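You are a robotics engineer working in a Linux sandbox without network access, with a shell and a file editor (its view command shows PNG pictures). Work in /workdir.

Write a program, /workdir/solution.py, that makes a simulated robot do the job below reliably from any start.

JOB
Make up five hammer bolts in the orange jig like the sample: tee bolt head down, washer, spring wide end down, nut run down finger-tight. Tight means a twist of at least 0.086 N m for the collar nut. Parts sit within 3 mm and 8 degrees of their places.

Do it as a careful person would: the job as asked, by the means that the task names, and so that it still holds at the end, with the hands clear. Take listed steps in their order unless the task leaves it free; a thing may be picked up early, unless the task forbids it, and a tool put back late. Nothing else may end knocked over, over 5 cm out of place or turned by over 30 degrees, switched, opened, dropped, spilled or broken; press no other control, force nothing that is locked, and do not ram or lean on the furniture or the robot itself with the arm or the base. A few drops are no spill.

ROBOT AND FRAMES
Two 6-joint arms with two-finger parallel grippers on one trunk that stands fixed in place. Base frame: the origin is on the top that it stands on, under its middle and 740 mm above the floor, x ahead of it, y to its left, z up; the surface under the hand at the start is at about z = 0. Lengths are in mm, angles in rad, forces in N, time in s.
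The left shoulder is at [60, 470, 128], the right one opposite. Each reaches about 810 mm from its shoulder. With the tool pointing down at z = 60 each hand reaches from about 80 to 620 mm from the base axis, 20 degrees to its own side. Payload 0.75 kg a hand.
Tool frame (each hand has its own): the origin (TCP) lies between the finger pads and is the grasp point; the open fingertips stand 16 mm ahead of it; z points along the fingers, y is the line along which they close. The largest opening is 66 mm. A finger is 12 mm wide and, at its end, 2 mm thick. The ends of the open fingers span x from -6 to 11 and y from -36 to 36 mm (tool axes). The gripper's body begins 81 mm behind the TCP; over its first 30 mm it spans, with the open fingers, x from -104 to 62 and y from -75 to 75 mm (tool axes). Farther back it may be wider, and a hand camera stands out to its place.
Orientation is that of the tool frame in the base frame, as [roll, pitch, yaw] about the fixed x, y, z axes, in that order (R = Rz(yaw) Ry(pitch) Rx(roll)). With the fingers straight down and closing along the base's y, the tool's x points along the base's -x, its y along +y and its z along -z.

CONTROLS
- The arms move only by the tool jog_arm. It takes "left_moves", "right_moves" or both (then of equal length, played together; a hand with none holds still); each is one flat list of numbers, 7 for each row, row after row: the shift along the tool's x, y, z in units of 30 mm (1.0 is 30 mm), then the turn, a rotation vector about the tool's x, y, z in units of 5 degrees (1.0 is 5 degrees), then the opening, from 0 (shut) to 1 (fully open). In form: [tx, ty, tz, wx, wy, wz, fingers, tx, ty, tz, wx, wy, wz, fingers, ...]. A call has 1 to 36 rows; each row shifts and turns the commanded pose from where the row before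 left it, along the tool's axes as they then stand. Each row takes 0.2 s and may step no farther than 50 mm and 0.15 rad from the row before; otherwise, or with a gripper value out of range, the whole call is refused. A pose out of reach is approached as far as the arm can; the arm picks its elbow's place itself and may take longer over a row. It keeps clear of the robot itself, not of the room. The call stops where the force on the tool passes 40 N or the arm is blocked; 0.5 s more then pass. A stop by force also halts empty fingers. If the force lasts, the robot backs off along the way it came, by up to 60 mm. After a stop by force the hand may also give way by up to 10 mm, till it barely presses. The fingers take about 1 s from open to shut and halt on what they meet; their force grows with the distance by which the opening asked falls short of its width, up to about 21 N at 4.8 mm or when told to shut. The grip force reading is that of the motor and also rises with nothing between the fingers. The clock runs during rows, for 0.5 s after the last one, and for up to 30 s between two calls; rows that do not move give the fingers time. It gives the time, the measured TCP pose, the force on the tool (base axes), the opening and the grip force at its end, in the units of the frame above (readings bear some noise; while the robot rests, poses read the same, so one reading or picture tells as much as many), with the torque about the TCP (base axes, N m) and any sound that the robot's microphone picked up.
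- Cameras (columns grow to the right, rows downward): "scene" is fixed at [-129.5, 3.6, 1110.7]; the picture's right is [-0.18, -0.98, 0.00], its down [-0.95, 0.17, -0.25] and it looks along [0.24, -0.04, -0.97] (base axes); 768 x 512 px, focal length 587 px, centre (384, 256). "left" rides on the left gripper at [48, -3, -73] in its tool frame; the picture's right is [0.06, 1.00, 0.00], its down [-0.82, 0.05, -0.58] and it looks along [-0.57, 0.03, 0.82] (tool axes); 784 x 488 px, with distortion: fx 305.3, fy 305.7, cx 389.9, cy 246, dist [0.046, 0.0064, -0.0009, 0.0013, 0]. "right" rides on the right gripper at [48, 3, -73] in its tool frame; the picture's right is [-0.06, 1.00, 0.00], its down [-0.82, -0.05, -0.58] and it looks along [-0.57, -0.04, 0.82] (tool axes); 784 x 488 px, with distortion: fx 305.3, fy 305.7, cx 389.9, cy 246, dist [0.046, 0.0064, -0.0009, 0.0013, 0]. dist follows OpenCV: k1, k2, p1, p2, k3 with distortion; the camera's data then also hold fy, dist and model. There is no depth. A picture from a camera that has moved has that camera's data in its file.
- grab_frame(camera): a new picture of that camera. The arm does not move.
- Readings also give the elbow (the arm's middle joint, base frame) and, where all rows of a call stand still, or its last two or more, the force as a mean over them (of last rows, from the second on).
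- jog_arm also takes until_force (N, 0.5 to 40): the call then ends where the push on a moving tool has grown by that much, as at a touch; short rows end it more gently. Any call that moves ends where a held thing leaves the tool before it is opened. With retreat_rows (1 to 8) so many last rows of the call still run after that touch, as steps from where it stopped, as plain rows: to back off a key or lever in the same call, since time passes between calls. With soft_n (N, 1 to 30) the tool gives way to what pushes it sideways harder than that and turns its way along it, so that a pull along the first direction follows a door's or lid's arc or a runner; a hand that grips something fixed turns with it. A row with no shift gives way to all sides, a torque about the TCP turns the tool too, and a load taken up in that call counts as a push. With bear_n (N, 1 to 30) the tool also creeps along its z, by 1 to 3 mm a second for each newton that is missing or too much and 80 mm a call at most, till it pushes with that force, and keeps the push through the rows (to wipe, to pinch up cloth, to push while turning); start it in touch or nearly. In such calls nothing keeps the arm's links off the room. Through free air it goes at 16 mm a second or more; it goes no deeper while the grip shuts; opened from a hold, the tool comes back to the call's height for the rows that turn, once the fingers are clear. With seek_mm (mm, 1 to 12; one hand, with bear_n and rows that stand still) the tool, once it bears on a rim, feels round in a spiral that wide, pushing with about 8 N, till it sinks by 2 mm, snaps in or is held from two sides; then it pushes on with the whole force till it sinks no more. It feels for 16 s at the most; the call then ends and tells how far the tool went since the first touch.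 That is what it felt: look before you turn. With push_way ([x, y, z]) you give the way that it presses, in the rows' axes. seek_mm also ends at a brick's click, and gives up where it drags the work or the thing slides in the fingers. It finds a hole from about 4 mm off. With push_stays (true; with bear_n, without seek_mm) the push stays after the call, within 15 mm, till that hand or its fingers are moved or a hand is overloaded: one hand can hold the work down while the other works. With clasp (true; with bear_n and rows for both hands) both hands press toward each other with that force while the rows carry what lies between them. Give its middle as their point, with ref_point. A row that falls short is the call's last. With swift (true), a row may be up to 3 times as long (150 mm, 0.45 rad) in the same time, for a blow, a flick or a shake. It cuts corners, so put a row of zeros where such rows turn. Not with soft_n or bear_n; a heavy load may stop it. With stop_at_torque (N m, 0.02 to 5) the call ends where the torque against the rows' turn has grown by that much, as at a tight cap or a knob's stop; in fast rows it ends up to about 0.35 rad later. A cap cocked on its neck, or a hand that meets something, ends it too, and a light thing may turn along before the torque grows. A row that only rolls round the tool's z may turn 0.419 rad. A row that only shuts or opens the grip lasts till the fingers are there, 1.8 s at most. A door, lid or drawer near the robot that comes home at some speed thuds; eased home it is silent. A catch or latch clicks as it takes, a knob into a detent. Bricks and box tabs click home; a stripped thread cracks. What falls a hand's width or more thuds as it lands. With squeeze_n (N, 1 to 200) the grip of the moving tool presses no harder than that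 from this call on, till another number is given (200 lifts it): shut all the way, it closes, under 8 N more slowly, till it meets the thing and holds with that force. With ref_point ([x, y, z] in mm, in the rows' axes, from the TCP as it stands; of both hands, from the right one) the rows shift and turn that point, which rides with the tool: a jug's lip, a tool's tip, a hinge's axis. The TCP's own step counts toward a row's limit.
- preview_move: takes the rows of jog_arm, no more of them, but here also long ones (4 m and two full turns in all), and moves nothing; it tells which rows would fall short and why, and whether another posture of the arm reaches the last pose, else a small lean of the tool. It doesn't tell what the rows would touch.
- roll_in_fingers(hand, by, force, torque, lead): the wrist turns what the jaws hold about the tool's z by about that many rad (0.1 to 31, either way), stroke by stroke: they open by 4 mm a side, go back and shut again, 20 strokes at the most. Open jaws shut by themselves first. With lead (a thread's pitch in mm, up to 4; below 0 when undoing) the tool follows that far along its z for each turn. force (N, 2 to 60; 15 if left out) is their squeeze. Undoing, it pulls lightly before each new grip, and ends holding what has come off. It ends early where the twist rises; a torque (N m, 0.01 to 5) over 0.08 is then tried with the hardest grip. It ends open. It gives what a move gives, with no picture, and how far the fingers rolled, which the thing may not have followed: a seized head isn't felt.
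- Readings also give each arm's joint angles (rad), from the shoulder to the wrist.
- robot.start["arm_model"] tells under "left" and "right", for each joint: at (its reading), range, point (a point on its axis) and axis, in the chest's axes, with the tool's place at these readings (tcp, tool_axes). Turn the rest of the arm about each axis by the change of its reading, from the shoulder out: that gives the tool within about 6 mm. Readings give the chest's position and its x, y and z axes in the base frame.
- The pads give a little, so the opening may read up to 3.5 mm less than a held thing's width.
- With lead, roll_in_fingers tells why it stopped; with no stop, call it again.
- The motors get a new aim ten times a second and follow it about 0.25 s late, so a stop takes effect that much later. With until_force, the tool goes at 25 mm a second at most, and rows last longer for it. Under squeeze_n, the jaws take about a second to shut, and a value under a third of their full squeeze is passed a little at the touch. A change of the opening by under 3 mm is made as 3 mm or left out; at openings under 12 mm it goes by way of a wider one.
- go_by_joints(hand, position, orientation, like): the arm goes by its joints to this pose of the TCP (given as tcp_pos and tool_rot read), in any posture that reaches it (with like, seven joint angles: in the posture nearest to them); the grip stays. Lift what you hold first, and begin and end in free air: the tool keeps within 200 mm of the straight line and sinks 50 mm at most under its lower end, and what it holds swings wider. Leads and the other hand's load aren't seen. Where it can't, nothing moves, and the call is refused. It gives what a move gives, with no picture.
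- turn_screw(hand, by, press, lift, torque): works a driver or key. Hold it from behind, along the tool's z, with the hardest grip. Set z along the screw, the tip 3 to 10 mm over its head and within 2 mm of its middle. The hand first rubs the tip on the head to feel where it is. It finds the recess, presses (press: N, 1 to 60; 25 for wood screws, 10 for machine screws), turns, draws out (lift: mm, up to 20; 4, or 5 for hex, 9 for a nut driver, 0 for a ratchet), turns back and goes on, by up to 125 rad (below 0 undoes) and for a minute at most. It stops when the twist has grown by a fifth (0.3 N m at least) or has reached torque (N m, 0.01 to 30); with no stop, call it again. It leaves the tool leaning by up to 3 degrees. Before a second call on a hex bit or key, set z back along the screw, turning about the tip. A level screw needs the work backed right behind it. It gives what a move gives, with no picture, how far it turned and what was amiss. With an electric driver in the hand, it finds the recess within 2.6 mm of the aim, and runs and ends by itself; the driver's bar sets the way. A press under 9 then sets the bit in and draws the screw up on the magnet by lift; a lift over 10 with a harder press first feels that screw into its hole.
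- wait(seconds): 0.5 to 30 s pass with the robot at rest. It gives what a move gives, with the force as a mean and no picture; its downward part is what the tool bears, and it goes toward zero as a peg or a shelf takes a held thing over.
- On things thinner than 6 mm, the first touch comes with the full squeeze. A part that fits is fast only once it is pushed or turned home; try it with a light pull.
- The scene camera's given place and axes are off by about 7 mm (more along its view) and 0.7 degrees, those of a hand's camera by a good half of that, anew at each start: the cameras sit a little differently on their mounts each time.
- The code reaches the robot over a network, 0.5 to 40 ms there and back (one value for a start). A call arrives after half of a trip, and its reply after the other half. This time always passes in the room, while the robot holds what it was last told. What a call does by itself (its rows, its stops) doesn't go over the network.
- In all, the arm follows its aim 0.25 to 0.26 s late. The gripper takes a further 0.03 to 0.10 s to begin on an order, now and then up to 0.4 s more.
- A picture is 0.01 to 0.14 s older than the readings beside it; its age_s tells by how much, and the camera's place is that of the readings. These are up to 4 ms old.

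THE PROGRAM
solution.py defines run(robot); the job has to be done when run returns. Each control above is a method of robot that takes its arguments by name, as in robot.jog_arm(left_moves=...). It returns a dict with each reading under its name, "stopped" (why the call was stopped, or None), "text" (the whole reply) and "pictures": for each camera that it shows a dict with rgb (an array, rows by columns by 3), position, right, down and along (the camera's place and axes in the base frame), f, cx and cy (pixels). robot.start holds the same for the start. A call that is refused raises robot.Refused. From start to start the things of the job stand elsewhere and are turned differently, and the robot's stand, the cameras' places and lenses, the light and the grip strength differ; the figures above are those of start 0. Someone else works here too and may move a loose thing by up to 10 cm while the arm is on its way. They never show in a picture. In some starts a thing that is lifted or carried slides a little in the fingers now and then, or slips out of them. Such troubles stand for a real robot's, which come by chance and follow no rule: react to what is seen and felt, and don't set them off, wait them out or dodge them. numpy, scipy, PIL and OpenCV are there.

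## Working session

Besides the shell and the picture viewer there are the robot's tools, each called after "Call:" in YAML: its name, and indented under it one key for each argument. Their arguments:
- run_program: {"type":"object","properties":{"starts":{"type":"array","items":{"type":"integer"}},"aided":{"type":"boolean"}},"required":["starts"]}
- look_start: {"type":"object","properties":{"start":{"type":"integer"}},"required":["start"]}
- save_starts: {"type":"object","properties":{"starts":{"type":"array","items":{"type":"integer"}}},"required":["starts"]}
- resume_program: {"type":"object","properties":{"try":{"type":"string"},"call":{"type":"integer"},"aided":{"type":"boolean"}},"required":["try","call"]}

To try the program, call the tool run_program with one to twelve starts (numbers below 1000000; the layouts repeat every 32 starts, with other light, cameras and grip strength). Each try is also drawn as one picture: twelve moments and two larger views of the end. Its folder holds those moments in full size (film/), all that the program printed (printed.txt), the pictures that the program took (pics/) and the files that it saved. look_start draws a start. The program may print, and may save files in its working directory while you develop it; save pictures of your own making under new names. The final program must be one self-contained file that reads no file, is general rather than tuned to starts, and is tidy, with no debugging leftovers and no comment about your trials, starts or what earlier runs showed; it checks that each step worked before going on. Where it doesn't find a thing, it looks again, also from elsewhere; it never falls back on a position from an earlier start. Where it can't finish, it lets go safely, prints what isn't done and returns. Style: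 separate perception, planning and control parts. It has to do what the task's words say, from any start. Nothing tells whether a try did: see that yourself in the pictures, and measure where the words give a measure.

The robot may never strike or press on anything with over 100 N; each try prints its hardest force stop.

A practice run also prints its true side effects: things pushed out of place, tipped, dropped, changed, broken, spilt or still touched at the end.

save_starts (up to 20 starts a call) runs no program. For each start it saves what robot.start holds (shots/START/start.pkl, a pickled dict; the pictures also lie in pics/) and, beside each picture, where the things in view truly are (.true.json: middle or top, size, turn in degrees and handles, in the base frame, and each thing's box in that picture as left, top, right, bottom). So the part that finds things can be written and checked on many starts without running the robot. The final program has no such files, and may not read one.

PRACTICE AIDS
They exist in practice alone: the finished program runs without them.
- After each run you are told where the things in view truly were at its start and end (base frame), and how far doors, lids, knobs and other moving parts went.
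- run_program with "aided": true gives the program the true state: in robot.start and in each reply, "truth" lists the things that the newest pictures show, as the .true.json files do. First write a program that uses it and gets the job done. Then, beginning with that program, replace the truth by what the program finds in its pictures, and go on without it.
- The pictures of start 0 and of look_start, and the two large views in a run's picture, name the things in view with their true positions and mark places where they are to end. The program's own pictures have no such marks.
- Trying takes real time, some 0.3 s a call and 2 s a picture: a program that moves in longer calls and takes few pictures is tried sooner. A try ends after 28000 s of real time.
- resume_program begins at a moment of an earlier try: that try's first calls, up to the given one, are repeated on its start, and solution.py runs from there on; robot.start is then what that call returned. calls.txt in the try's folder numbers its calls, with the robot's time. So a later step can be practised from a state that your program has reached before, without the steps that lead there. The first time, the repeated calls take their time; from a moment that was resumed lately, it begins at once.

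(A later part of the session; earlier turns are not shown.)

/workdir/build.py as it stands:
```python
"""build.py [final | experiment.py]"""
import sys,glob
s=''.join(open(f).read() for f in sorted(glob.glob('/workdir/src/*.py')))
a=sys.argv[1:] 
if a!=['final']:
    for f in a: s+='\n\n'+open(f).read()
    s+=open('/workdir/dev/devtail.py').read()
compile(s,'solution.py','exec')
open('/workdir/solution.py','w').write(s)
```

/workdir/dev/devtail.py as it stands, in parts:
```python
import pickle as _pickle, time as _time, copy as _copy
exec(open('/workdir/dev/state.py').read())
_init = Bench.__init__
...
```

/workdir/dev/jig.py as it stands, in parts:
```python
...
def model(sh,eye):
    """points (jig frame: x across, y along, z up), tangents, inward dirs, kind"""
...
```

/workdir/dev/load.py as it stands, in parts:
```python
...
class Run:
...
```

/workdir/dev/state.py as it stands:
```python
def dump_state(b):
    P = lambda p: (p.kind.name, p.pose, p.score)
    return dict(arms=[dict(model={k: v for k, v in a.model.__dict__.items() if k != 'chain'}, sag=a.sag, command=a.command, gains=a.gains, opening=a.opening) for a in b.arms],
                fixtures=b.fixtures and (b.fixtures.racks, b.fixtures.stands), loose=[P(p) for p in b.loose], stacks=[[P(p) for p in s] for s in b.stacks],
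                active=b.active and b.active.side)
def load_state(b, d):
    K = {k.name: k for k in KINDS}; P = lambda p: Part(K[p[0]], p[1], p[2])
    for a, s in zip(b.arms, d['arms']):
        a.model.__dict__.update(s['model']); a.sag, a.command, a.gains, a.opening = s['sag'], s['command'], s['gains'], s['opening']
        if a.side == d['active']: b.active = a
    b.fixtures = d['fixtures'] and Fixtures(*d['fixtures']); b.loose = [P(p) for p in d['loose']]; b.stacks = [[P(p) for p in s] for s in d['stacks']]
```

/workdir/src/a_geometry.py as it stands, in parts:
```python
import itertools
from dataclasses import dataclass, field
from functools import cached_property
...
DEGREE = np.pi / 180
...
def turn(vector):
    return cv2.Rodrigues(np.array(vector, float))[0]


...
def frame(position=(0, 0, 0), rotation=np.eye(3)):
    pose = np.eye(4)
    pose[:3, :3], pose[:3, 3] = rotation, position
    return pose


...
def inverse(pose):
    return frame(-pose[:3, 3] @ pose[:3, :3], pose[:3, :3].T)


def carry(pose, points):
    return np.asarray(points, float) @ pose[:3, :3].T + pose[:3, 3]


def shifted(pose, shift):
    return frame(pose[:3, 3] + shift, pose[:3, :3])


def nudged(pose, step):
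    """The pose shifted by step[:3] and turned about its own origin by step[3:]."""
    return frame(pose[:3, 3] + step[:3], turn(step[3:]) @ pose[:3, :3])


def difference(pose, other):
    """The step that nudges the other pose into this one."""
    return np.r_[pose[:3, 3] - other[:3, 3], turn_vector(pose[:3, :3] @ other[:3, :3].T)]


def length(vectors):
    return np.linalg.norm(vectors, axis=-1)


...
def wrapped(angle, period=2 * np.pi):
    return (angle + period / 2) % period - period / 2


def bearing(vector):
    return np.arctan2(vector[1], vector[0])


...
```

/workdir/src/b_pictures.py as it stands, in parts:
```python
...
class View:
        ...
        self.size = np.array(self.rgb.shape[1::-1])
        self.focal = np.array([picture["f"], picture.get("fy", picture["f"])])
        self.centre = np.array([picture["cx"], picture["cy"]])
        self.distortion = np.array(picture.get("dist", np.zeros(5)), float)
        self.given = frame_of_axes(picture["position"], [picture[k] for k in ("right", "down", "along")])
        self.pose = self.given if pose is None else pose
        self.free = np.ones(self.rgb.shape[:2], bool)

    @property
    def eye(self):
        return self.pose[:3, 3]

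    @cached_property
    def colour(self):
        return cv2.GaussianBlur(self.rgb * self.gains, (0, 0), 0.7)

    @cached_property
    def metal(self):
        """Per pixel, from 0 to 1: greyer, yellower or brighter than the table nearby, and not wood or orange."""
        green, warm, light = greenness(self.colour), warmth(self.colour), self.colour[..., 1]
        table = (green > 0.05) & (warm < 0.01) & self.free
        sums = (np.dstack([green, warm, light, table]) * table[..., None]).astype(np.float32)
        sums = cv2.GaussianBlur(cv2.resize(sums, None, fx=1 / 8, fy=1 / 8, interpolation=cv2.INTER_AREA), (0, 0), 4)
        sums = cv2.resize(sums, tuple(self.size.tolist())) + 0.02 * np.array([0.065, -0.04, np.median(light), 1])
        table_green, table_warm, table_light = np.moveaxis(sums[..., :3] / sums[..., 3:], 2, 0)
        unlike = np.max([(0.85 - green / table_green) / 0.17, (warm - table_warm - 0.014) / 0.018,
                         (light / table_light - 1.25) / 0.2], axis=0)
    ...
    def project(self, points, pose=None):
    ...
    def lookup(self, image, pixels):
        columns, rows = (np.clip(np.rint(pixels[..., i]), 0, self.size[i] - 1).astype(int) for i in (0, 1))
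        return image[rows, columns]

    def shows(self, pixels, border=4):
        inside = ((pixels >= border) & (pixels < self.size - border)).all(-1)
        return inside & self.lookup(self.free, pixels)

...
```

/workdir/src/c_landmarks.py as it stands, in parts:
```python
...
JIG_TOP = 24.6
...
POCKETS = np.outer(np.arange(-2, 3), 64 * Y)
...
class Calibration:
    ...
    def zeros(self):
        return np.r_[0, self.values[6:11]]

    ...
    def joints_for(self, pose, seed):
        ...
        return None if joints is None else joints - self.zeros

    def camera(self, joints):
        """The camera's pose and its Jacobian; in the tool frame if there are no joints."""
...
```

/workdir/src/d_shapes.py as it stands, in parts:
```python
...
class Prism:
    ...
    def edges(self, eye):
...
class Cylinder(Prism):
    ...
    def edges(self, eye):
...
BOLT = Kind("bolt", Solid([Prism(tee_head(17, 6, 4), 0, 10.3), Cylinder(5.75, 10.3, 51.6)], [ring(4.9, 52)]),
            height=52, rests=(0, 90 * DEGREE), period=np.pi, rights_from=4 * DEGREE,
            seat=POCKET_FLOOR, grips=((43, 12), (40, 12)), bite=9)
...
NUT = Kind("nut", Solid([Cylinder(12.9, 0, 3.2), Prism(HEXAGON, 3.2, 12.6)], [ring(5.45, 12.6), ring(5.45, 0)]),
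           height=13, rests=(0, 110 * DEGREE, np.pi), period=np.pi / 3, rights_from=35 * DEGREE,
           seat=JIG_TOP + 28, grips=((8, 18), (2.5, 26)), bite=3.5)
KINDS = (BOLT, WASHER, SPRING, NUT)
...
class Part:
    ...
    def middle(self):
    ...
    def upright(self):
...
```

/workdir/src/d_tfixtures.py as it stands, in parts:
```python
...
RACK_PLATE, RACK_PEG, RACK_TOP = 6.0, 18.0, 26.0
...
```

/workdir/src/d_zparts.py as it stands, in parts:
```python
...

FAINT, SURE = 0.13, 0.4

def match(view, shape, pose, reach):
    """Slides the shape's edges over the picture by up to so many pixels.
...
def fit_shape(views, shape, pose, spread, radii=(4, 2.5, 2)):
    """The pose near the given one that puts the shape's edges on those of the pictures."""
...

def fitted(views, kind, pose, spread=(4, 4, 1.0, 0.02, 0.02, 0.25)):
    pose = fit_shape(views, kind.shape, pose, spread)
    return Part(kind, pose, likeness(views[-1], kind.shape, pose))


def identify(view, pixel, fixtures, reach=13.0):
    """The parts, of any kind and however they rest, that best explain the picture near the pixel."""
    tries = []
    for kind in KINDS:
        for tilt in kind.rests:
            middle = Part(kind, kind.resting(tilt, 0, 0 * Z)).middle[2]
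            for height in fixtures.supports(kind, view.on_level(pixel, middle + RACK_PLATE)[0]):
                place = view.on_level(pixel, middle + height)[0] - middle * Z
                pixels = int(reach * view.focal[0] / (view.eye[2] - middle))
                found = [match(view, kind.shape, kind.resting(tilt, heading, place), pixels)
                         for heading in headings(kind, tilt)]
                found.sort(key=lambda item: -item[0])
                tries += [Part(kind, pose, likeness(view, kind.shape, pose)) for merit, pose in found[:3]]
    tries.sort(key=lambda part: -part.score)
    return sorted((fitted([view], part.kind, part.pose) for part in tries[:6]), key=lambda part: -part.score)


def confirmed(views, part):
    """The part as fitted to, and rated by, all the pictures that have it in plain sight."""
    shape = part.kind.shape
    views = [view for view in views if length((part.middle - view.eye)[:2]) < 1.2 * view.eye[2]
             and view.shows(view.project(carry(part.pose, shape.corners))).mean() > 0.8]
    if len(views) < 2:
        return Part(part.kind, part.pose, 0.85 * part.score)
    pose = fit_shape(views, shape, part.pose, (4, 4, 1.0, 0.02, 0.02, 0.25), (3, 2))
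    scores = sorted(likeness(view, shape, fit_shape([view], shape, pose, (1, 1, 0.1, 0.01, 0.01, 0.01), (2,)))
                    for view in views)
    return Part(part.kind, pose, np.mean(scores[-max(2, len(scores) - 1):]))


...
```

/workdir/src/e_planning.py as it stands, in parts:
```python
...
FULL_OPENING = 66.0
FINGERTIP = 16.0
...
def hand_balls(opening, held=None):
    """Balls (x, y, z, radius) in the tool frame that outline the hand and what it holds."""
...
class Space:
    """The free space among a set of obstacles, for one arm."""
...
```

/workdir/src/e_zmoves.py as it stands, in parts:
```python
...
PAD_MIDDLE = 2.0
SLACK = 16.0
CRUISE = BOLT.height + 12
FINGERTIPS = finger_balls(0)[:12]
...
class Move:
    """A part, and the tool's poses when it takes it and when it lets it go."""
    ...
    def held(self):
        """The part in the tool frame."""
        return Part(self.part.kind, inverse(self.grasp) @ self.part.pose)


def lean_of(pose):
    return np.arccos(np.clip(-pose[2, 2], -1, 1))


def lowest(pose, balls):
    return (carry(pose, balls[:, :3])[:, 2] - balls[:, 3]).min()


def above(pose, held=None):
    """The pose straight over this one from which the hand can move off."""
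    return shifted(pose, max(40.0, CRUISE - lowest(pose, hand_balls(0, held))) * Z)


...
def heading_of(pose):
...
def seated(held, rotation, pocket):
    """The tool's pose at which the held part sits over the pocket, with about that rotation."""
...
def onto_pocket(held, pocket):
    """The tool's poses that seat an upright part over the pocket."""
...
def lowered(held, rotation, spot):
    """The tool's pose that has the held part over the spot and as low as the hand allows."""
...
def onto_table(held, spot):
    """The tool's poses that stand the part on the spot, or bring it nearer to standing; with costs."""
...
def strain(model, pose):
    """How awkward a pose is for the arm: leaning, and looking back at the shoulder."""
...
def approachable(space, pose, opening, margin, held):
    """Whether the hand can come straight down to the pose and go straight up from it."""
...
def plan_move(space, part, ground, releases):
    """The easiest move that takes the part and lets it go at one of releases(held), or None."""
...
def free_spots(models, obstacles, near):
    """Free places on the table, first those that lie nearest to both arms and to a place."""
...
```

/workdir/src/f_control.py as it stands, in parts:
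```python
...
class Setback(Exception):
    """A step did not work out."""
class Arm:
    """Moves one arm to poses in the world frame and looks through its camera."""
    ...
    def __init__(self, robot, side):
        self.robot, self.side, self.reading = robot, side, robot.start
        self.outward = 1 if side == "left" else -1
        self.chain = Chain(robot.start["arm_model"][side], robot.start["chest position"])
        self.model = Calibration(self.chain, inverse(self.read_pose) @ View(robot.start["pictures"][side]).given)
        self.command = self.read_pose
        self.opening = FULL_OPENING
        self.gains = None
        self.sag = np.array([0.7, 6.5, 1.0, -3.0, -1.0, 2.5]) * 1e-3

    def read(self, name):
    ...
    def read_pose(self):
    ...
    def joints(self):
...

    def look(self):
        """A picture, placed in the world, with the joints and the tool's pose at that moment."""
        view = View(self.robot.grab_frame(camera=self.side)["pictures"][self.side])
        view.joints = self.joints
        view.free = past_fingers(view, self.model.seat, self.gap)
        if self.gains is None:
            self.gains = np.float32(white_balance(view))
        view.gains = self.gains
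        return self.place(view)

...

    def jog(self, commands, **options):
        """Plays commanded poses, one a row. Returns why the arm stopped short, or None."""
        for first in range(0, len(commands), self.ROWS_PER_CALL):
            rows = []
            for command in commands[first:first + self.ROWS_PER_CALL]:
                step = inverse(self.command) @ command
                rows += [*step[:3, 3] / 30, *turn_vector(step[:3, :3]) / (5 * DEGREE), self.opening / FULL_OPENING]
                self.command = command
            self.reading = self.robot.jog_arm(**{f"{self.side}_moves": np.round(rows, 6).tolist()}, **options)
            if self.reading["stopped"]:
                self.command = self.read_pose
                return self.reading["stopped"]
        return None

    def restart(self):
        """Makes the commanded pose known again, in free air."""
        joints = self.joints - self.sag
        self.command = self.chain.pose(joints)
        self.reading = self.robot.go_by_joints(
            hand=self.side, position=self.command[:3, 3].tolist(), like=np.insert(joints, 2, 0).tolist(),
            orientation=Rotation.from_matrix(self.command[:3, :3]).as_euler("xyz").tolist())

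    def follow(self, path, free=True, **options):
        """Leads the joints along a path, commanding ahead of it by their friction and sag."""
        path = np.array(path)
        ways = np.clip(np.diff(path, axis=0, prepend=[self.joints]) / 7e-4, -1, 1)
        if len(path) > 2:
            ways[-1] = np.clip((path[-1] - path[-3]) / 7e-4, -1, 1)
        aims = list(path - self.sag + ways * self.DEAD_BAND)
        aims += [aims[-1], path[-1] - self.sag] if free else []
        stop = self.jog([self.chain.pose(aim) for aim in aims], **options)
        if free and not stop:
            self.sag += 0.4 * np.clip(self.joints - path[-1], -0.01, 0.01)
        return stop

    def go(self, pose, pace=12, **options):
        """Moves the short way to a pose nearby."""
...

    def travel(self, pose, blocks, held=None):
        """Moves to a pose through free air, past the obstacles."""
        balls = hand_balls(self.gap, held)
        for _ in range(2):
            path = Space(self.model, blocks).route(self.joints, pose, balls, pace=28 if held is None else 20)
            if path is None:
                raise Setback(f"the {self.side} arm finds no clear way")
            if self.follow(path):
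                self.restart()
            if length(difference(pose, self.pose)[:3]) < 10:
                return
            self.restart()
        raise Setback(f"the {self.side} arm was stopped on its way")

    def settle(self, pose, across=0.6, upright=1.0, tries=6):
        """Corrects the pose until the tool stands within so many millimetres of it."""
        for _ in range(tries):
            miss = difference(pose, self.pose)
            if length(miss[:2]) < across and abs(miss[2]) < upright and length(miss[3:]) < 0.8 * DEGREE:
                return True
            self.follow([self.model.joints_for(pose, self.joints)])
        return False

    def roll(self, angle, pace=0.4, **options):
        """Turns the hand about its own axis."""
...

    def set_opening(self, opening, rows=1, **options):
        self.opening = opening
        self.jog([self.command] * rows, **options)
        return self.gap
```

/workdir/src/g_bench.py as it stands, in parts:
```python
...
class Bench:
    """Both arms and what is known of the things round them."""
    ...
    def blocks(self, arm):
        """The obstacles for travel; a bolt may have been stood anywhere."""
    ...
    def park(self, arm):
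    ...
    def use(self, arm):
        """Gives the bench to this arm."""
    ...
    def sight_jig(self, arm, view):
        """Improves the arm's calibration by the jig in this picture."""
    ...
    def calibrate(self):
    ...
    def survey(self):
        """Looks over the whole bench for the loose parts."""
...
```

```bash
cd /workdir && python3 - <<'EOF'
p='src/d_zparts.py';s=open(p).read()
s=s.replace("FAINT, SURE = 0.13, 0.4","FAINT, CLEAR, SURE = 0.2, 0.36, 0.5\nRESTING = (4, 4, 0.3, 0.01, 0.01, 0.25)\nGRIPPED = (3, 0.3, 3, 0.01, 0.12, 0.1)")
s=s.replace("def fitted(views, kind, pose, spread=(4, 4, 1.0, 0.02, 0.02, 0.25)):","def fitted(views, kind, pose, spread=RESTING):")
s=s.replace("fit_shape(views, shape, part.pose, (4, 4, 1.0, 0.02, 0.02, 0.25), (3, 2))","fit_shape(views, shape, part.pose, RESTING, (3, 2))")
s=s.replace("for merit, pose in found[:3]]","for _, pose in found[:2]]")
s=s.replace("for part in tries[:6]), key=lambda part: -part.score)","for part in tries[:7]), key=merit, reverse=True)")
s+='''

def find_held(view, camera, held):
    """The held part in the tool frame, allowing for a slide or a swivel between the pads."""
    view = view.seen_from(camera)
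    pivot = frame([PAD_MIDDLE, 0, FINGERTIP - held.kind.bite])
    points, tangents = held.kind.shape.edges(carry(inverse(held.pose), view.eye))
    slips = []
    for x, z, swivel in itertools.product(range(-6, 7, 2), range(-6, 11, 2), np.arange(-3, 4) * 8 * DEGREE):
        pose = nudged(pivot, np.array([x, 0, z, 0, swivel, 0])) @ inverse(pivot) @ held.pose
        pixels, normals = view.outline(carry(pose, points), tangents @ pose[:3, :3].T)
        agreement = view.agreement(pixels, normals, 2.0) * view.lookup(view.near_metal, pixels) - 0.15
        slips.append(((agreement * view.shows(pixels)).mean(), pose))
    slips.sort(key=lambda slip: -slip[0])
    still = fitted([view], held.kind, held.pose, GRIPPED)
    slid = max((fitted([view], held.kind, pose, GRIPPED) for _, pose in slips[:4]), key=lambda part: part.score)
    return slid if slid.score > 1.1 * still.score else still


def find_seated(view, kind, guess, below):
    """The part that has been put on a stack, with those below it as they are known."""
    if below:
        view = view.seen_from(view.pose)
        shank = Cylinder(6.5, kind.seat + kind.height - BOLT.seat, BOLT.height)
        outline = np.int32(view.project(carry(below[0].pose, shank.corners)))
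        view.free = cv2.fillConvexPoly(view.free.astype(np.uint8), cv2.convexHull(outline), 0) > 0
    return max((fitted([view], kind, pose, (3, 3, 1.5, 0.03, 0.03, 0.2))
                for pose in (guess, match(view, kind.shape, guess, 12)[1])), key=lambda part: part.score)
'''
open(p,'w').write(s)

p='src/b_pictures.py';s=open(p).read()
s=s.replace('''    @cached_property
    def colour(self):''','''    def seen_from(self, pose):
        """The same picture with another pose of the camera."""
        view = copy.copy(self)
        view.pose = pose
        return view

    @cached_property
    def colour(self):''')
open(p,'w').write(s)
p='src/a_geometry.py';s=open(p).read()
s=s.replace("import itertools\n","import copy\nimport itertools\n",1)
open(p,'w').write(s)

p='src/e_zmoves.py';s=open(p).read()
s=s.replace("CRUISE = BOLT.height + 12","BOLT_TIP = BOLT.seat + BOLT.height\nCRUISE = BOLT_TIP + 12").replace("max(40.0, CRUISE","max(20.0, CRUISE")
s=s.replace('''        return Part(self.part.kind, inverse(self.grasp) @ self.part.pose)
''','''        return Part(self.part.kind, inverse(self.grasp) @ self.part.pose)

    def adapted(self, part):
        """The same move for the part as it has been seen since, or None if that differs too much."""
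        old, shift = self.part, part.middle - self.part.middle
        axis, period = (2, 2 * np.pi) if old.lying else (0, old.kind.period if old.kind in (BOLT, NUT) else 1e-9)
        swing = wrapped(bearing(part.pose[:3, axis]) - bearing(old.pose[:3, axis]), period)
        if part.kind is not old.kind or abs(part.tilt - old.tilt) > 0.3 or length(shift) > 7 or abs(swing) > 0.55:
            return None
        return Move(part, frame(part.middle, turn(swing * Z)) @ shifted(self.grasp, -old.middle), self.release)
''')
open(p,'w').write(s)

p='src/f_control.py';s=open(p).read()
a=s.index("    def jog(self");b=s.index("    def restart(self")
s=s[:a]+'''    def rows(self, commands):
        """The rows for these commanded poses, none too long; the fingers move first."""
        rows = [np.zeros(6)] if self.opening != self.fingers else []
        for command in commands:
            step = difference(inverse(self.command) @ command, np.eye(4))
            most = 0.41 if length(step[:5]) < 1e-7 else 0.145
            count = int(max(length(step[:3]) / 48, length(step[3:]) / most)) + 1
            origin = self.command
            for share in np.arange(1, count + 1) / count:
                pose = origin @ nudged(np.eye(4), share * step)
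                rows.append(difference(inverse(self.command) @ pose, np.eye(4)))
                self.command = pose
        self.fingers = self.opening
        return [[*row[:3] / 30, *row[3:] / (5 * DEGREE), self.opening / FULL_OPENING] for row in rows]

    def jog(self, commands, **options):
        """Plays commanded poses, one a row. Returns why the arm stopped short, or None."""
        rows = np.round(self.rows(commands), 6)
        for first in range(0, len(rows), self.ROWS_PER_CALL):
            moves = {f"{self.side}_moves": rows[first:first + self.ROWS_PER_CALL].ravel().tolist()}
            self.reading = self.robot.jog_arm(**moves, **options)
            if self.reading["stopped"]:
                self.command = self.read_pose
                return self.reading["stopped"]
        return None

'''+s[b:]
s=s.replace("        self.opening = FULL_OPENING\n        self.gains","        self.opening = self.fingers = FULL_OPENING\n        self.held = None\n        self.gains")
s=s.replace('''    def look(self):''','''    @property
    def twist(self):
        """The torque against a clockwise roll of the hand, with the wrist's friction."""
        return -np.dot(self.read("torque"), self.read_pose[:3, 2])

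    def check_grip(self):
        if self.held and self.gap < 6:
            name, self.held = self.held.kind.name, None
            raise Setback(f"a {name} slipped out of the fingers")

    def look(self):''')
s=s.replace('''        if free and not stop:
''','''        self.check_grip()
        if free and not stop:
''')
s=s.replace("def travel(self, pose, blocks, held=None):","def travel(self, pose, blocks):").replace("balls = hand_balls(self.gap, held)","balls = hand_balls(max(self.gap, self.opening), self.held)").replace("pace=28 if held is None else 20","pace=20 if self.held else 28")
a=s.index("    def set_opening(self")
s=s[:a]+'''    def set_opening(self, opening):
        self.opening = opening
        self.jog([self.command])
        return self.gap
'''
s=s.replace('''            self.follow([self.model.joints_for(pose, self.joints)])
        return False''','''            joints = self.model.joints_for(pose, self.joints)
            if joints is None or self.follow([joints]):
                break
        return False''')
open(p,'w').write(s)
EOF
cat > src/h_handling.py <<'EOF'


# =============================================================================
# Control: handling the parts
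# =============================================================================

LEAD = 1.75
STROKE = 5 * np.pi / 3
NUT_PERCH = BOLT_TIP - 3.2
NUT_GRIP = FINGERTIP + 4.8
FINGER_TIGHT = 0.21


class Hands(Bench):
    """Takes parts up, sets them down and runs nuts down, and checks each of these steps."""

    def sight_loose(self, view, part):
        """Brings a loose part up to date by a close picture, or strikes it off."""
        self.loose.remove(part)
        found = identify(view, view.project(part.middle), self.fixtures)[0]
        note("loose", found.kind.name, found.score, found.middle - part.middle, found.floor)
        if found.score < CLEAR:
            raise Setback(f"a {part.kind.name} is not where it was seen")
        self.loose = [other for other in self.loose if length(other.middle - found.middle) > 15] + [found]
        return found

    def sight_held(self, arm, view):
        found = find_held(view, arm.model.seat, arm.held)
        note("held", found.score, difference(found.pose, arm.held.pose) * [1, 1, 1, 57, 57, 57])
        if found.score > FAINT:
            arm.held = found

    def close_on(self, arm, part):
        """Shuts the fingers on a part that lies between them."""
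        if not -4.5 < arm.set_opening(0) - part.width < 1.5:
            raise Setback(f"the fingers did not close on the {part.kind.name}")
        held = Part(part.kind, inverse(arm.pose) @ part.pose)
        arm.held = Part(part.kind, shifted(held.pose, -held.middle[1] * Y))

    def let_go(self, arm):
        """Opens the fingers. Returns the part where it was let go."""
        part, arm.held = Part(arm.held.kind, arm.pose @ arm.held.pose), None
        arm.set_opening(min(FULL_OPENING, arm.gap + SLACK))
        return part

    def rise(self, arm):
        arm.go(above(arm.pose, arm.held))

    def take(self, arm, move):
        """Picks the part up. Returns False if it lies otherwise than planned."""
        self.use(arm)
        arm.opening = FULL_OPENING
        arm.travel(above(move.grasp), self.blocks(arm))
        move = move.adapted(self.sight_loose(arm.look("hover"), move.part))
        if move is None:
            return False
        arm.opening = move.part.width + SLACK
        if arm.go(shifted(move.grasp, 4 * Z)):
            raise Setback(f"the hand met something over a {move.part.kind.name}")
        arm.settle(move.grasp, upright=0.8)
        known = move.part
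        part = fitted([arm.look("low")], known.kind, known.pose)
        note("low", part.score, part.middle - known.middle, difference(move.grasp, arm.pose)[:3])
        self.loose.remove(known)
        move = move.adapted(part)
        if part.score < 0.6 * known.score or move is None:
            raise Setback(f"the {part.kind.name} has gone from between the fingers")
        arm.settle(move.grasp, across=1.0 if part.kind is NUT else 1.6, upright=2.0)
        self.close_on(arm, part)
        self.rise(arm)
        return True

    def stand_aside(self, arm, release):
        """Sets the held part down on the table, and looks how it has come to rest."""
        arm.travel(above(release, arm.held), self.blocks(arm))
        spot = carry(release, arm.held.middle) * [1, 1, 0]
        self.sight_held(arm, arm.look("aside"))
        release = lowered(arm.held, release[:3, :3], spot)
        arm.go(shifted(release, 4 * Z), pace=9)
        arm.settle(release, across=2.0)
        part = self.let_go(arm)
        self.loose.append(part)
        self.rise(arm)
        self.sight_loose(arm.look("stood"), part)

    def line_up(self, arm, release, pocket, height):
        """Brings the held part over the pocket, its underside at that height.

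        Returns the tool's pose that seats it."""
        self.sight_jig(arm, view := arm.look("over"))
        self.sight_held(arm, view)
        kind = arm.held.kind
        release = seated(arm.held, release[:3, :3], pocket)
        if Part(kind, release @ arm.held.pose).tilt > 5 * DEGREE or kind is NUT and length(arm.held.middle[:2]) > 2.2:
            raise Setback(f"the {kind.name} has slid in the fingers")
        entry = shifted(release, (height - kind.seat) * Z)
        arm.go(entry)
        arm.settle(entry, upright=1.5, tries=8)
        note("entry", difference(arm.pose, entry)[:3])
        return release

    def put_on(self, arm, release, index):
        """Puts the held bolt into a pocket, or the held washer or spring over the bolt there."""
        kind, pocket, stack = arm.held.kind, POCKETS[index], self.stacks[index]
        arm.travel(above(release, arm.held), self.blocks(arm))
        release = self.line_up(arm, release, pocket, (BOLT_TIP if stack else JIG_TOP) + 4)
        release = shifted(release, max(0.8, JIG_TOP + 1 - lowest(release, FINGERTIPS)) * Z)
        stop = arm.go(shifted(release, 2 * Z), pace=6)
        arm.settle(release, across=0.8 if stack else 1.5, upright=1.2, tries=4)
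        note("down", difference(arm.pose, release)[:3], stop)
        if stop or arm.pose[2, 3] - release[2, 3] > 5:
            raise Setback(f"the {kind.name} does not go down")
        for _ in range(3):
            guess = self.let_go(arm).pose
            guess = frame([*guess[:2, 3], kind.seat], turn(bearing(guess[:3, 0]) * Z))
            part = find_seated(arm.look("seated"), kind, guess, stack)
            off = part.pose[:3, 3] - pocket - kind.seat * Z
            note("seated", part.score, off, part.tilt / DEGREE)
            if part.score < FAINT or abs(off[2]) > 3 or length(off[:2]) > 6 or part.tilt > 7 * DEGREE:
                raise Setback(f"the {kind.name} is not seen in its seat")
            if length(off[:2]) < 1.5 or kind is BOLT:
                break
            arm.settle(shifted(release, off * [1, 1, 0]), across=1.2, upright=1.2)
            self.close_on(arm, part)
            arm.settle(shifted(arm.pose, Z - off * [1, 1, 0]), across=0.5, upright=1.2)
        else:
            self.let_go(arm)
        stack.append(part)
        self.rise(arm)

    def start_nut(self, arm, release, index):
        """Sets the held nut on the bolt's tip, with the wrist wound back for a whole stroke."""
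        arm.travel(above(release, arm.held), self.blocks(arm))
        arm.roll(-STROKE / 2 - arm.joints[5])
        arm.check_grip()
        release = self.line_up(arm, frame(rotation=upright(heading_of(arm.pose))), POCKETS[index], BOLT_TIP + 3)
        pressed = shifted(release, (NUT_PERCH - 1.5 - NUT.seat) * Z)
        arm.go(pressed, pace=3)
        view = arm.look("pressed")
        self.sight_held(arm, view)
        note("pressed", difference(arm.pose, pressed)[:3], (view.tool @ arm.held.pose)[:3, 3] - POCKETS[index])

    def turn_nut(self, arm, pace):
        """One stroke. Returns how far the hand turned, and whether the nut is tight."""
        begin, gap = arm.joints[5], arm.gap
        stop = arm.roll(STROKE, pace, stop_at_torque=0.08)
        note("stroke", arm.joints[5] - begin, arm.twist, arm.gap - gap, arm.pose[2, 3], stop)
        for _ in range(8 if stop or arm.twist > 0.12 else 0):
            if arm.twist > FINGER_TIGHT or arm.gap > gap + 0.7:
                return arm.joints[5] - begin, True
            arm.roll(0.05)
            note("step", arm.joints[5] - begin, arm.twist, arm.gap - gap)
        return arm.joints[5] - begin, False

    def run_down(self, arm, index):
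        """Turns the nut on the bolt's tip down, stroke by stroke, until it is finger-tight."""
        pocket, stack = POCKETS[index], self.stacks[index]
        total = 0.0
        for _ in range(14):
            height = max(NUT.seat, NUT_PERCH - total / (2 * np.pi) * LEAD)
            turned, tight = self.turn_nut(arm, 0.4 if height > NUT.seat + 4 else 0.18)
            total += turned
            arm.held = None
            arm.set_opening(31)
            height = max(NUT.seat, NUT_PERCH - total / (2 * np.pi) * LEAD)
            guess = frame(pocket + height * Z, turn(heading_of(arm.pose) * Z))
            nut = find_seated(arm.look("turned"), NUT, guess, [])
            note("nut", total, nut.score, nut.pose[:3, 3] - pocket, height, nut.tilt / DEGREE, tight)
            if tight:
                break
            arm.roll(-np.pi / 3 * round((arm.joints[5] + STROKE / 2) / (np.pi / 3)))
            arm.settle(frame(pocket + (height + NUT_GRIP) * Z, upright(heading_of(arm.pose))), upright=0.9)
            arm.set_opening(0)
        stack.append(nut)
        self.rise(arm)
EOF
cat > src/i_job.py <<'EOF'


# =============================================================================
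# The job
# =============================================================================

class Job(Hands):
    """Decides which part goes where next, and gets over setbacks."""

    def wanting(self, kind):
        """The pockets in which a part of this kind comes next."""
        return [index for index, stack in enumerate(self.stacks) if len(stack) == KINDS.index(kind)]

    def candidates(self, kind):
        parts = sorted((part for part in self.loose if part.kind is kind), key=merit, reverse=True)
        return parts[:len(self.wanting(kind))]

    def plan(self, arm, part, releases):
        ground = max([0.0] + [top for top in (RACK_PLATE, JIG_TOP) if part.floor > top - 3])
        return plan_move(Space(arm.model, self.obstacles(part)), part, ground, releases)

    def nearest_arms(self, place):
        return sorted(self.arms, key=lambda arm: length(arm.model.shoulder - place))

    def direct(self, parts):
        """An arm, a move and a pocket that bring one of the parts straight to its seat, or None."""
        for part in parts:
            for arm in self.nearest_arms(part.middle) if part.upright else []:
                for index in sorted(self.wanting(part.kind), key=lambda i: length(POCKETS[i] - arm.model.shoulder)):
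                    move = self.plan(arm, part, lambda held: onto_pocket(held, POCKETS[index]))
                    if move:
                        return arm, move, index
        return None

    def spots(self, part):
        obstacles = self.obstacles(part) + [self.fixtures.jig]
        return free_spots([arm.model for arm in self.arms], obstacles, part.middle)

    def relay(self, parts):
        """An arm and a move that stand one of the parts where it can be taken better, or None."""
        for part in parts:
            for spot in self.spots(part):
                if part.upright and length((spot - part.middle)[:2]) < 30:
                    continue
                for arm in self.nearest_arms(part.middle):
                    move = self.plan(arm, part, lambda held: onto_table(held, spot))
                    if move:
                        return arm, move
        return None

    def advance(self, kind):
        """Brings one part of this kind to its seat, or nearer to it."""
        parts = [part for part in self.candidates(kind) if part.score > CLEAR]
        if not parts:
            self.survey()
            parts = self.candidates(kind)
        if plan := self.direct(parts):
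            arm, move, index = plan
            note("DIRECT", kind.name, arm.side, move.part.middle, index, lean_of(move.grasp) / DEGREE)
            if self.take(arm, move):
                if kind is NUT:
                    self.start_nut(arm, move.release, index)
                    self.run_down(arm, index)
                else:
                    self.put_on(arm, move.release, index)
        elif plan := self.relay(parts):
            arm, move = plan
            note("RELAY", kind.name, arm.side, move.part.middle, move.release[:3, 3], lean_of(move.grasp) / DEGREE)
            if self.take(arm, move):
                self.stand_aside(arm, move.release)
        else:
            self.loose = [part for part in self.loose if part not in parts]
            raise Setback(f"no {kind.name} is in sight and in reach")

    def recover(self):
        """Lifts the hand out, and stands on the table what it still holds."""
        arm = self.active
        if not arm.held and arm.opening == 0:
            arm.set_opening(min(FULL_OPENING, arm.gap + SLACK))
        self.rise(arm)
        arm.restart()
        if arm.held:
            space = self.space(arm)
            options = [(cost + strain(arm.model, release), release)
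                       for spot in self.spots(Part(arm.held.kind, arm.pose @ arm.held.pose))
                       for cost, release in onto_table(arm.held, spot)]
            space = Space(arm.model, self.obstacles())
            for _, release in sorted(options, key=lambda option: option[0]):
                if approachable(space, release, arm.gap + SLACK, 5, arm.held):
                    self.stand_aside(arm, release)
                    break

    def work(self):
        self.calibrate()
        self.survey()
        for kind in KINDS:
            setbacks = 0
            for _ in range(30):
                if not self.wanting(kind) or setbacks > 5:
                    break
                try:
                    self.advance(kind)
                except Setback as setback:
                    print(f"Setback: {setback}.")
                    setbacks += 1
                    self.recover()


def run(robot):
    job = Job(robot)
    job.work()
    job.park(job.active)
    print([len(stack) for stack in job.stacks])
EOF
python3 - <<'EOF'
p='/workdir/src/f_control.py';s=open(p).read()
s=s.replace("def look(self):","def look(self, tag=None):")
open(p,'w').write(s)
open('/workdir/dev/devtail.py','w').write('''

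import pickle as _pickle, time as _time, copy as _copy, os as _os
exec(open('/workdir/dev/state.py').read())
_init = Bench.__init__
def _logged_init(self, robot):
    _init(self, robot); robot.bench = self
Bench.__init__ = _logged_init
class Logged:
    def __init__(s, robot):
        s._r = robot; s.start = robot.start; s.truth = None; s.Refused = robot.Refused; s.log = []; s.notes = []; s.lines = []; s.tag = None
    def __getattr__(s, name):
        def call(**k):
            o = getattr(s._r, name)(**k)
            lean = dict(o); lean['pictures'] = {c: {a: b for a, b in p.items() if a != 'rgb'} for c, p in (o.get('pictures') or {}).items()}
            s.log.append((name, k, lean))
            if 'truth' in o: s.truth = o['truth']
            extra = [l for l in o['text'].split('\\n') if 'sound' in l or 'hear' in l]
            if extra or o.get('stopped') and 'stop_at_torque' not in k: note('!!', o.get('stopped'), *extra)
            return o
        return call
    def save(s):
        _pickle.dump((s.start, s.log, s.notes), open('log.pkl', 'wb')); open('notes.txt', 'w').write('\\n'.join(s.lines) + '\\n')
def note(*a):
    f = lambda x: f'{x:.2f}' if isinstance(x, (float, np.floating)) else str(np.round(x, 1).tolist()).replace(',', '') if isinstance(x, np.ndarray) else str(x)
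    _robot.lines.append(f'{len(_robot.log)} ' + ' '.join(f(x) for x in a if x is not None))
_print = print
def print(*a, **k):
    note('PRINT', *a); _print(*a, **k)
_look = Arm.look
def _logged_look(self, tag=None):
    v = _look(self)
    self.robot.notes.append(dict(call=len(self.robot.log), side=self.side, pose=v.pose, tool=v.tool, joints=v.joints, gap=self.gap, tag=tag or self.robot.tag, state=_copy.deepcopy(dump_state(self.robot.bench)), truth=self.robot.truth))
    return v
Arm.look = _logged_look
_run = run
def run(robot):
    global _robot
    _robot = r = Logged(robot); t = _time.process_time(); w = _time.time()
    try: _run(r)
    finally:
        print('calls', len(r.log), 'cpu', round(_time.process_time() - t), 'wall', round(_time.time() - w)); r.save()
''')
s=open('/workdir/dev/state.py').read()
s=s.replace("opening=a.opening)","opening=a.opening, held=a.held and P(a.held))").replace("        if a.side == d['active']","        a.fingers = a.opening; a.held = s.get('held') and P(s['held'])\n        if a.side == d['active']")
open('/workdir/dev/state.py','w').write(s)
EOF
cat > tmp/t18.py <<'EOF'
exec(open('/workdir/dev/load.py').read())
import time,types
exec(open('dev/state.py').read())
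R=Run('012_start0');n=[n for n in R.notes if n['tag']!='sweep' and n['tag']][0]
b=Job(types.SimpleNamespace(start=R.start));load_state(b,n['state'])
for kind in KINDS:
    for i in range(8):
        if not b.wanting(kind): break
        t=time.time();parts=b.candidates(kind);p=b.direct(parts)
        if p:
            arm,m,k=p;print(kind.name,'direct',arm.side,m.part.middle.round(),k,round(lean_of(m.grasp)/DEGREE),round(heading_of(m.grasp)/DEGREE),round(heading_of(m.release)/DEGREE),round(time.time()-t,1))
            b.loose.remove(m.part);b.stacks[k].append(Part(kind,m.release@m.held.pose))
        else:
            arm,m=b.relay(parts);q=Part(kind,m.release@m.held.pose,.9);print(kind.name,'relay',arm.side,m.part.middle.round(),q.pose[:3,3].round(1),round(lean_of(m.grasp)/DEGREE),round(time.time()-t,1))
            b.loose.remove(m.part);q.pose[2,3]=0;b.loose.append(q)
EOF
python3 tmp/t18.py
```

```text
bolt direct left [-217.  281.   27.] 4 16 -116 0 0.8
bolt direct left [-93. 305.  34.] 3 0 -44 -60 0.5
bolt direct left [-70. 112.  25.] 2 0 -23 -90 0.4
bolt direct left [-34. 334.  34.] 1 16 -49 -60 0.4
bolt relay left [-34. 275.  34.] [-159.2   25.     1.1] 0 1.1
bolt direct right [-160.   25.   26.] 0 0 30 90 0.6
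washer direct left [ 41. 364.  22.] 4 0 -22 -60 0.4
washer direct left [100. 334.  22.] 3 0 -24 -60 0.4
washer direct left [100. 275.  22.] 2 0 -56 -60 0.4
washer direct left [ 40. 245.  22.] 1 16 -13 -60 0.8
washer relay left [ 40. 304.  22.] [-160.    25.     3.6] 0 1.7
washer direct right [-160.   25.    2.] 0 0 90 30 2.1
spring direct right [-138. -220.   12.] 0 0 57 60 3.9
spring direct right [-142. -296.   12.] 1 16 89 60 3.0
spring direct right [ -80. -243.   12.] 2 0 57 60 2.3
spring direct right [ -22. -269.   13.] 3 0 28 60 1.8
spring direct right [  30. -354.   13.] 4 16 33 60 0.8
nut direct right [  72. -160.    6.] 0 0 65 60 0.3
nut direct right [  64. -282.    6.] 1 0 20 60 0.2
nut direct right [ 133. -241.    6.] 2 0 83 60 0.3
nut direct right [  88. -336.    6.] 3 0 43 60 0.3
nut relay right [ 124. -396.    6.] [-159.8   25.     1. ] 0 0.5
nut direct left [-160.   25.    6.] 4 0 -90 -60 0.2
```

```bash
cd /workdir && python3 build.py
```

```text
(no output)
```

Call:
run_program:
  starts: [0,1,3]
  aided: true

```text
start 0: the program crashed; ended at 381 s after 192 calls; force stops 0; side effects: hb bolt3 is still touched; picture: runs/014_start0/film.png
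truly, at the start (base frame, mm): tee bolt middle [91.0, 261.0, 26.0], turned -32.0 degrees; wide washer middle [350.0, 345.0, 20.0], turned -90.0 degrees; cone spring middle [172.0, -239.0, 12.0], turned -70.0 degrees; tee bolt middle [215.0, 285.0, 32.0], turned -90.0 degrees; wide washer middle [350.0, 285.0, 20.0], turned -90.0 degrees; cone spring middle [168.0, -316.0, 12.0], turned 15.0 degrees; tee bolt middle [237.0, 94.0, 26.0], turned 165.0 degrees; wide washer middle [350.0, 225.0, 20.0], turned -90.0 degrees; cone spring middle [340.0, -375.0, 12.0], turned 51.0 degrees; tee bolt middle [275.0, 315.0, 32.0], turned -90.0 degrees; wide washer middle [410.0, 315.0, 20.0], turned -90.0 degrees; cone spring middle [288.0, -289.0, 12.0], turned 147.0 degrees; tee bolt middle [275.0, 255.0, 32.0], turned -90.0 degrees; wide washer middle [410.0, 255.0, 20.0], turned -90.0 degrees; cone spring middle [230.0, -262.0, 12.0], turned -172.0 degrees; collar nut middle [381.0, -179.0, 7.0], turned 128.0 degrees
truly, at the end (base frame, mm): tee bolt middle [319.0, 110.0, 43.0], turned 91.0 degrees; wide washer middle [350.0, 345.0, 20.0], turned -90.0 degrees; cone spring middle [172.0, -239.0, 12.0], turned -70.0 degrees; tee bolt middle [329.0, 46.0, 30.0], turned -91.0 degrees; wide washer middle [350.0, 285.0, 20.0], turned -90.0 degrees; cone spring middle [168.0, -316.0, 12.0], turned 15.0 degrees; tee bolt middle [310.0, -22.0, 44.0], turned 89.0 degrees; wide washer middle [350.0, 225.0, 20.0], turned -90.0 degrees; cone spring middle [340.0, -375.0, 12.0], turned 51.0 degrees; tee bolt middle [311.0, -84.0, 95.0], turned -89.0 degrees; wide washer middle [410.0, 315.0, 20.0], turned -90.0 degrees; cone spring middle [288.0, -289.0, 12.0], turned 147.0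 degrees; tee bolt middle [295.0, 52.0, 51.0], turned -91.0 degrees; wide washer middle [410.0, 255.0, 20.0], turned -90.0 degrees; cone spring middle [230.0, -262.0, 12.0], turned -172.0 degrees; collar nut middle [381.0, -179.0, 7.0], turned 128.0 degrees
Setback: the bolt is not seen in its seat.
Setback: the left arm was stopped on its way.
calls 192 cpu 42 wall 194
Traceback (most recent call last):
  File "solution.py", line 1890, in work
    self.advance(kind)
    ~~~~~~~~~~~~^^^^^^
  File "solution.py", line 1853, in advance
    self.put_on(arm, move.release, index)
    ~~~~~~~~~~~^^^^^^^^^^^^^^^^^^^^^^^^^^
  File "solution.py", line 1718, in put_on
    arm.travel(above(release, arm.held), self.blocks(arm))
    ~~~~~~~~~~^^^^^^^^^^^^^^^^^^^^^^^^^^^^^^^^^^^^^^^^^^^^
  File "solution.py", line 1450, in travel
    raise Setback(f"the {self.side} arm was stopped on its way")
<run_path>.Setback: the left arm was stopped on its way

During handling of the above exception, another exception occurred:

Traceback (most recent call last):
  File "solution.py", line 1941, in run
    try: _run(r)
         ~~~~^^^
  File "solution.py", line 1899, in run
    job.work()
    ~~~~~~~~^^
  File "solution.py", line 1894, in work
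    self.recover()
    ~~~~~~~~~~~~^^
  File "solution.py", line 1868, in recover
    self.rise(arm)
    ~~~~~~~~~^^^^^
  File "solution.py", line 1660, in rise
    arm.go(above(arm.pose, arm.held))
    ~~~~~~^^^^^^^^^^^^^^^^^^^^^^^^^^^
  File "solution.py", line 1435, in go
    raise Setback(f"a pose is beyond the {self.side} arm's reach")
<run_path>.Setback: a pose is beyond the left arm's reach

start 1: the program ran to its end; ended at 1473 s after 847 calls; force stops 2, the hardest at 40 N; side effects: none; picture: runs/014_start1/film.png
truly, at the start (base frame, mm): tee bolt middle [215.0, 345.0, 32.0], turned -90.0 degrees; wide washer middle [350.0, 345.0, 20.0], turned -90.0 degrees; cone spring middle [158.0, -212.0, 12.0], turned -68.0 degrees; tee bolt middle [215.0, 285.0, 32.0], turned -90.0 degrees; wide washer middle [350.0, 285.0, 20.0], turned -90.0 degrees; cone spring middle [151.0, -293.0, 12.0], turned 4.0 degrees; tee bolt middle [215.0, 225.0, 32.0], turned -90.0 degrees; wide washer middle [350.0, 225.0, 20.0], turned -90.0 degrees; cone spring middle [193.0, -407.0, 12.0], turned 20.0 degrees; tee bolt middle [275.0, 315.0, 32.0], turned -90.0 degrees; wide washer middle [410.0, 315.0, 20.0], turned -90.0 degrees; cone spring middle [240.0, -286.0, 12.0], turned 129.0 degrees; tee bolt middle [152.0, 204.0, 26.0], turned -166.0 degrees; wide washer middle [410.0, 255.0, 20.0], turned -90.0 degrees; cone spring middle [336.0, -242.0, 12.0], turned -166.0 degrees; collar nut middle [427.0, -138.0, 7.0], turned -94.0 degrees
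truly, at the end (base frame, mm): tee bolt middle [289.0, -3.0, 30.0], turned 89.0 degrees; wide washer middle [249.0, -143.0, 2.0], turned 61.0 degrees; cone spring middle [310.0, -84.0, 40.0], turned -81.0 degrees; tee bolt middle [309.0, 45.0, 40.0], turned -90.0 degrees; wide washer middle [309.0, 109.0, 27.0], turned -121.0 degrees; cone spring middle [290.0, -54.0, 40.0], turned 28.0 degrees; tee bolt middle [310.0, -84.0, 40.0], turned -93.0 degrees; wide washer middle [309.0, 45.0, 27.0], turned -95.0 degrees; cone spring middle [193.0, -407.0, 12.0], turned 20.0 degrees; tee bolt middle [229.0, -44.0, 26.0], turned -79.0 degrees; wide washer middle [294.0, -52.0, 26.0], turned -108.0 degrees; cone spring middle [316.0, -24.0, 38.0], turned 137.0 degrees; tee bolt middle [310.0, 108.0, 40.0], turned -90.0 degrees; wide washer middle [310.0, -85.0, 27.0], turned -170.0 degrees; cone spring middle [406.0, -195.0, 12.0], turned -163.0 degrees; collar nut middle [427.0, -138.0, 7.0], turned -94.0 degrees
Setback: the washer is not seen in its seat.
Setback: the washer does not go down.
Setback: the washer does not go down.
Setback: the washer does not go down.
Setback: the washer does not go down.
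Setback: the fingers did not close on the washer.
Setback: the spring is not seen in its seat.
Setback: a spring slipped out of the fingers.
Setback: the spring has gone from between the fingers.
Setback: the fingers did not close on the spring.
Setback: the right arm was stopped on its way.
Setback: the right arm was stopped on its way.
Setback: the right arm was stopped on its way.
Setback: the right arm was stopped on its way.
[1, 4, 2, 2, 2]
calls 847 cpu 154 wall 790

start 3: the program crashed; ended at 1155 s after 614 calls; force stops 0; side effects: hb spring2 is still touched; picture: runs/014_start3/film.png
truly, at the start (base frame, mm): tee bolt middle [223.0, 411.0, 26.0], turned -150.0 degrees; wide washer middle [350.0, 345.0, 20.0], turned -90.0 degrees; cone spring middle [209.0, -195.0, 12.0], turned -111.0 degrees; tee bolt middle [215.0, 285.0, 32.0], turned -90.0 degrees; wide washer middle [350.0, 285.0, 20.0], turned -90.0 degrees; cone spring middle [122.0, -322.0, 12.0], turned -5.0 degrees; tee bolt middle [215.0, 225.0, 32.0], turned -90.0 degrees; wide washer middle [350.0, 225.0, 20.0], turned -90.0 degrees; cone spring middle [331.0, -426.0, 12.0], turned 33.0 degrees; tee bolt middle [275.0, 315.0, 32.0], turned -90.0 degrees; wide washer middle [410.0, 315.0, 20.0], turned -90.0 degrees; cone spring middle [192.0, -274.0, 12.0], turned 111.0 degrees; wide washer middle [410.0, 255.0, 20.0], turned -90.0 degrees; cone spring middle [280.0, -344.0, 12.0], turned -151.0 degrees; collar nut middle [344.0, -261.0, 7.0], turned 98.0 degrees; collar nut middle [411.0, -190.0, 7.0], turned 74.0 degrees
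truly, at the end (base frame, mm): tee bolt middle [310.0, -148.0, 40.0], turned 90.0 degrees; wide washer middle [310.0, -19.0, 27.0], turned -110.0 degrees; cone spring middle [310.0, -147.0, 40.0], turned -105.0 degrees; tee bolt middle [309.0, 45.0, 40.0], turned -90.0 degrees; wide washer middle [310.0, 108.0, 27.0], turned -122.0 degrees; cone spring middle [309.0, 109.0, 40.0], turned -68.0 degrees; tee bolt middle [310.0, -20.0, 40.0], turned -90.0 degrees; wide washer middle [309.0, 45.0, 27.0], turned -104.0 degrees; cone spring middle [306.0, 43.0, 85.0], turned 44.0 degrees; tee bolt middle [309.0, -83.0, 40.0], turned -90.0 degrees; wide washer middle [309.0, -82.0, 27.0], turned -133.0 degrees; cone spring middle [309.0, -85.0, 40.0], turned 132.0 degrees; tee bolt middle [310.0, 108.0, 40.0], turned -90.0 degrees; wide washer middle [310.0, -147.0, 27.0], turned 174.0 degrees; cone spring middle [311.0, -19.0, 40.0], turned -131.0 degrees; collar nut middle [411.0, -190.0, 7.0], turned 74.0 degrees
Setback: a pose is beyond the left arm's reach.
Setback: a pose is beyond the left arm's reach.
Setback: the spring has gone from between the fingers.
Setback: a pose is beyond the right arm's reach.
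calls 614 cpu 131 wall 620
Traceback (most recent call last):
  File "solution.py", line 1890, in work
    self.advance(kind)
    ~~~~~~~~~~~~^^^^^^
  File "solution.py", line 1853, in advance
    self.put_on(arm, move.release, index)
    ~~~~~~~~~~~^^^^^^^^^^^^^^^^^^^^^^^^^^
  File "solution.py", line 1719, in put_on
    release = self.line_up(arm, release, pocket, (BOLT_TIP if stack else JIG_TOP) + 4)
  File "solution.py", line 1710, in line_up
    arm.go(entry)
    ~~~~~~^^^^^^^
  File "solution.py", line 1435, in go
    raise Setback(f"a pose is beyond the {self.side} arm's reach")
<run_path>.Setback: a pose is beyond the right arm's reach

During handling of the above exception, another exception occurred:

Traceback (most recent call last):
  File "solution.py", line 1941, in run
    try: _run(r)
         ~~~~^^^
  File "solution.py", line 1899, in run
    job.work()
    ~~~~~~~~^^
  File "solution.py", line 1894, in work
    self.recover()
    ~~~~~~~~~~~~^^
  File "solution.py", line 1868, in recover
    self.rise(arm)
    ~~~~~~~~~^^^^^
  File "solution.py", line 1660, in rise
    arm.go(above(arm.pose, arm.held))
    ~~~~~~^^^^^^^^^^^^^^^^^^^^^^^^^^^
  File "solution.py", line 1435, in go
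    raise Setback(f"a pose is beyond the {self.side} arm's reach")
<run_path>.Setback: a pose is beyond the right arm's reach
```

```bash
cd /workdir; cut -c1-170 runs/014_start0/notes.txt
```

```text
78 DIRECT bolt left [-216.7 281.9 26.5] 4 16.00
80 loose bolt 0.48 [-1.4 -1.7 -0.6] -0.23
84 low 0.54 [-0.2 -0.4 -0.2] [-0.0 0.4 0.5]
88 held 0.47 [-3.1 0.1 4.9 -0.6 0.8 3.8]
95 entry [0.0 0.6 -0.1]
100 down [-0.2 -0.3 0.9]
102 seated 0.23 [2.0 1.8 -0.3] 0.87
103 DIRECT bolt left [-92.7 305.2 32.3] 3 0.00
105 loose bolt 0.68 [-1.3 -0.3 -0.1] 6.08
110 low 0.62 [0.3 -0.1 0.1] [0.1 -0.1 0.2]
115 held 0.58 [-5.9 0.4 11.0 -0.3 1.9 -5.7]
121 entry [-0.1 -0.2 -1.1]
126 down [0.9 -1.1 2.7]
128 seated 0.20 [1.7 -2.9 1.5] 1.60
128 PRINT Setback: the bolt is not seen in its seat.
130 DIRECT bolt left [-33.3 274.8 33.4] 3 0.00
132 loose bolt 0.68 [-0.9 0.5 -1.3] 6.08
138 low 0.62 [0.3 -0.4 -0.1] [-0.1 0.0 -0.1]
143 held 0.47 [-4.1 0.1 8.7 -0.1 1.7 0.2]
150 entry [-0.5 -0.3 -1.4]
155 down [-2.9 -1.0 2.5]
157 seated 0.36 [-5.6 -0.4 0.1] 2.02
158 DIRECT bolt left [-70.3 112.1 26.2] 2 0.00
160 loose bolt 0.65 [-2.9 1.7 0.3] 0.40
165 low 0.53 [0.3 0.1 0.3] [0.1 -0.2 -0.2]
170 held 0.66 [-4.8 0.6 7.9 -0.6 0.4 -3.8]
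172 entry [-0.0 -0.2 -1.3]
174 down [0.1 -1.1 1.1]
176 seated 0.60 [0.4 -3.3 0.9] 1.40
177 DIRECT bolt left [-34.9 334.7 32.8] 1 16.00
179 loose bolt 0.67 [0.7 0.1 -0.8] 5.91
184 low 0.64 [-0.1 0.2 0.5] [0.6 -0.1 -0.2]
192 PRINT Setback: the left arm was stopped on its way.
192 PRINT calls 192 cpu 42 wall 194
```

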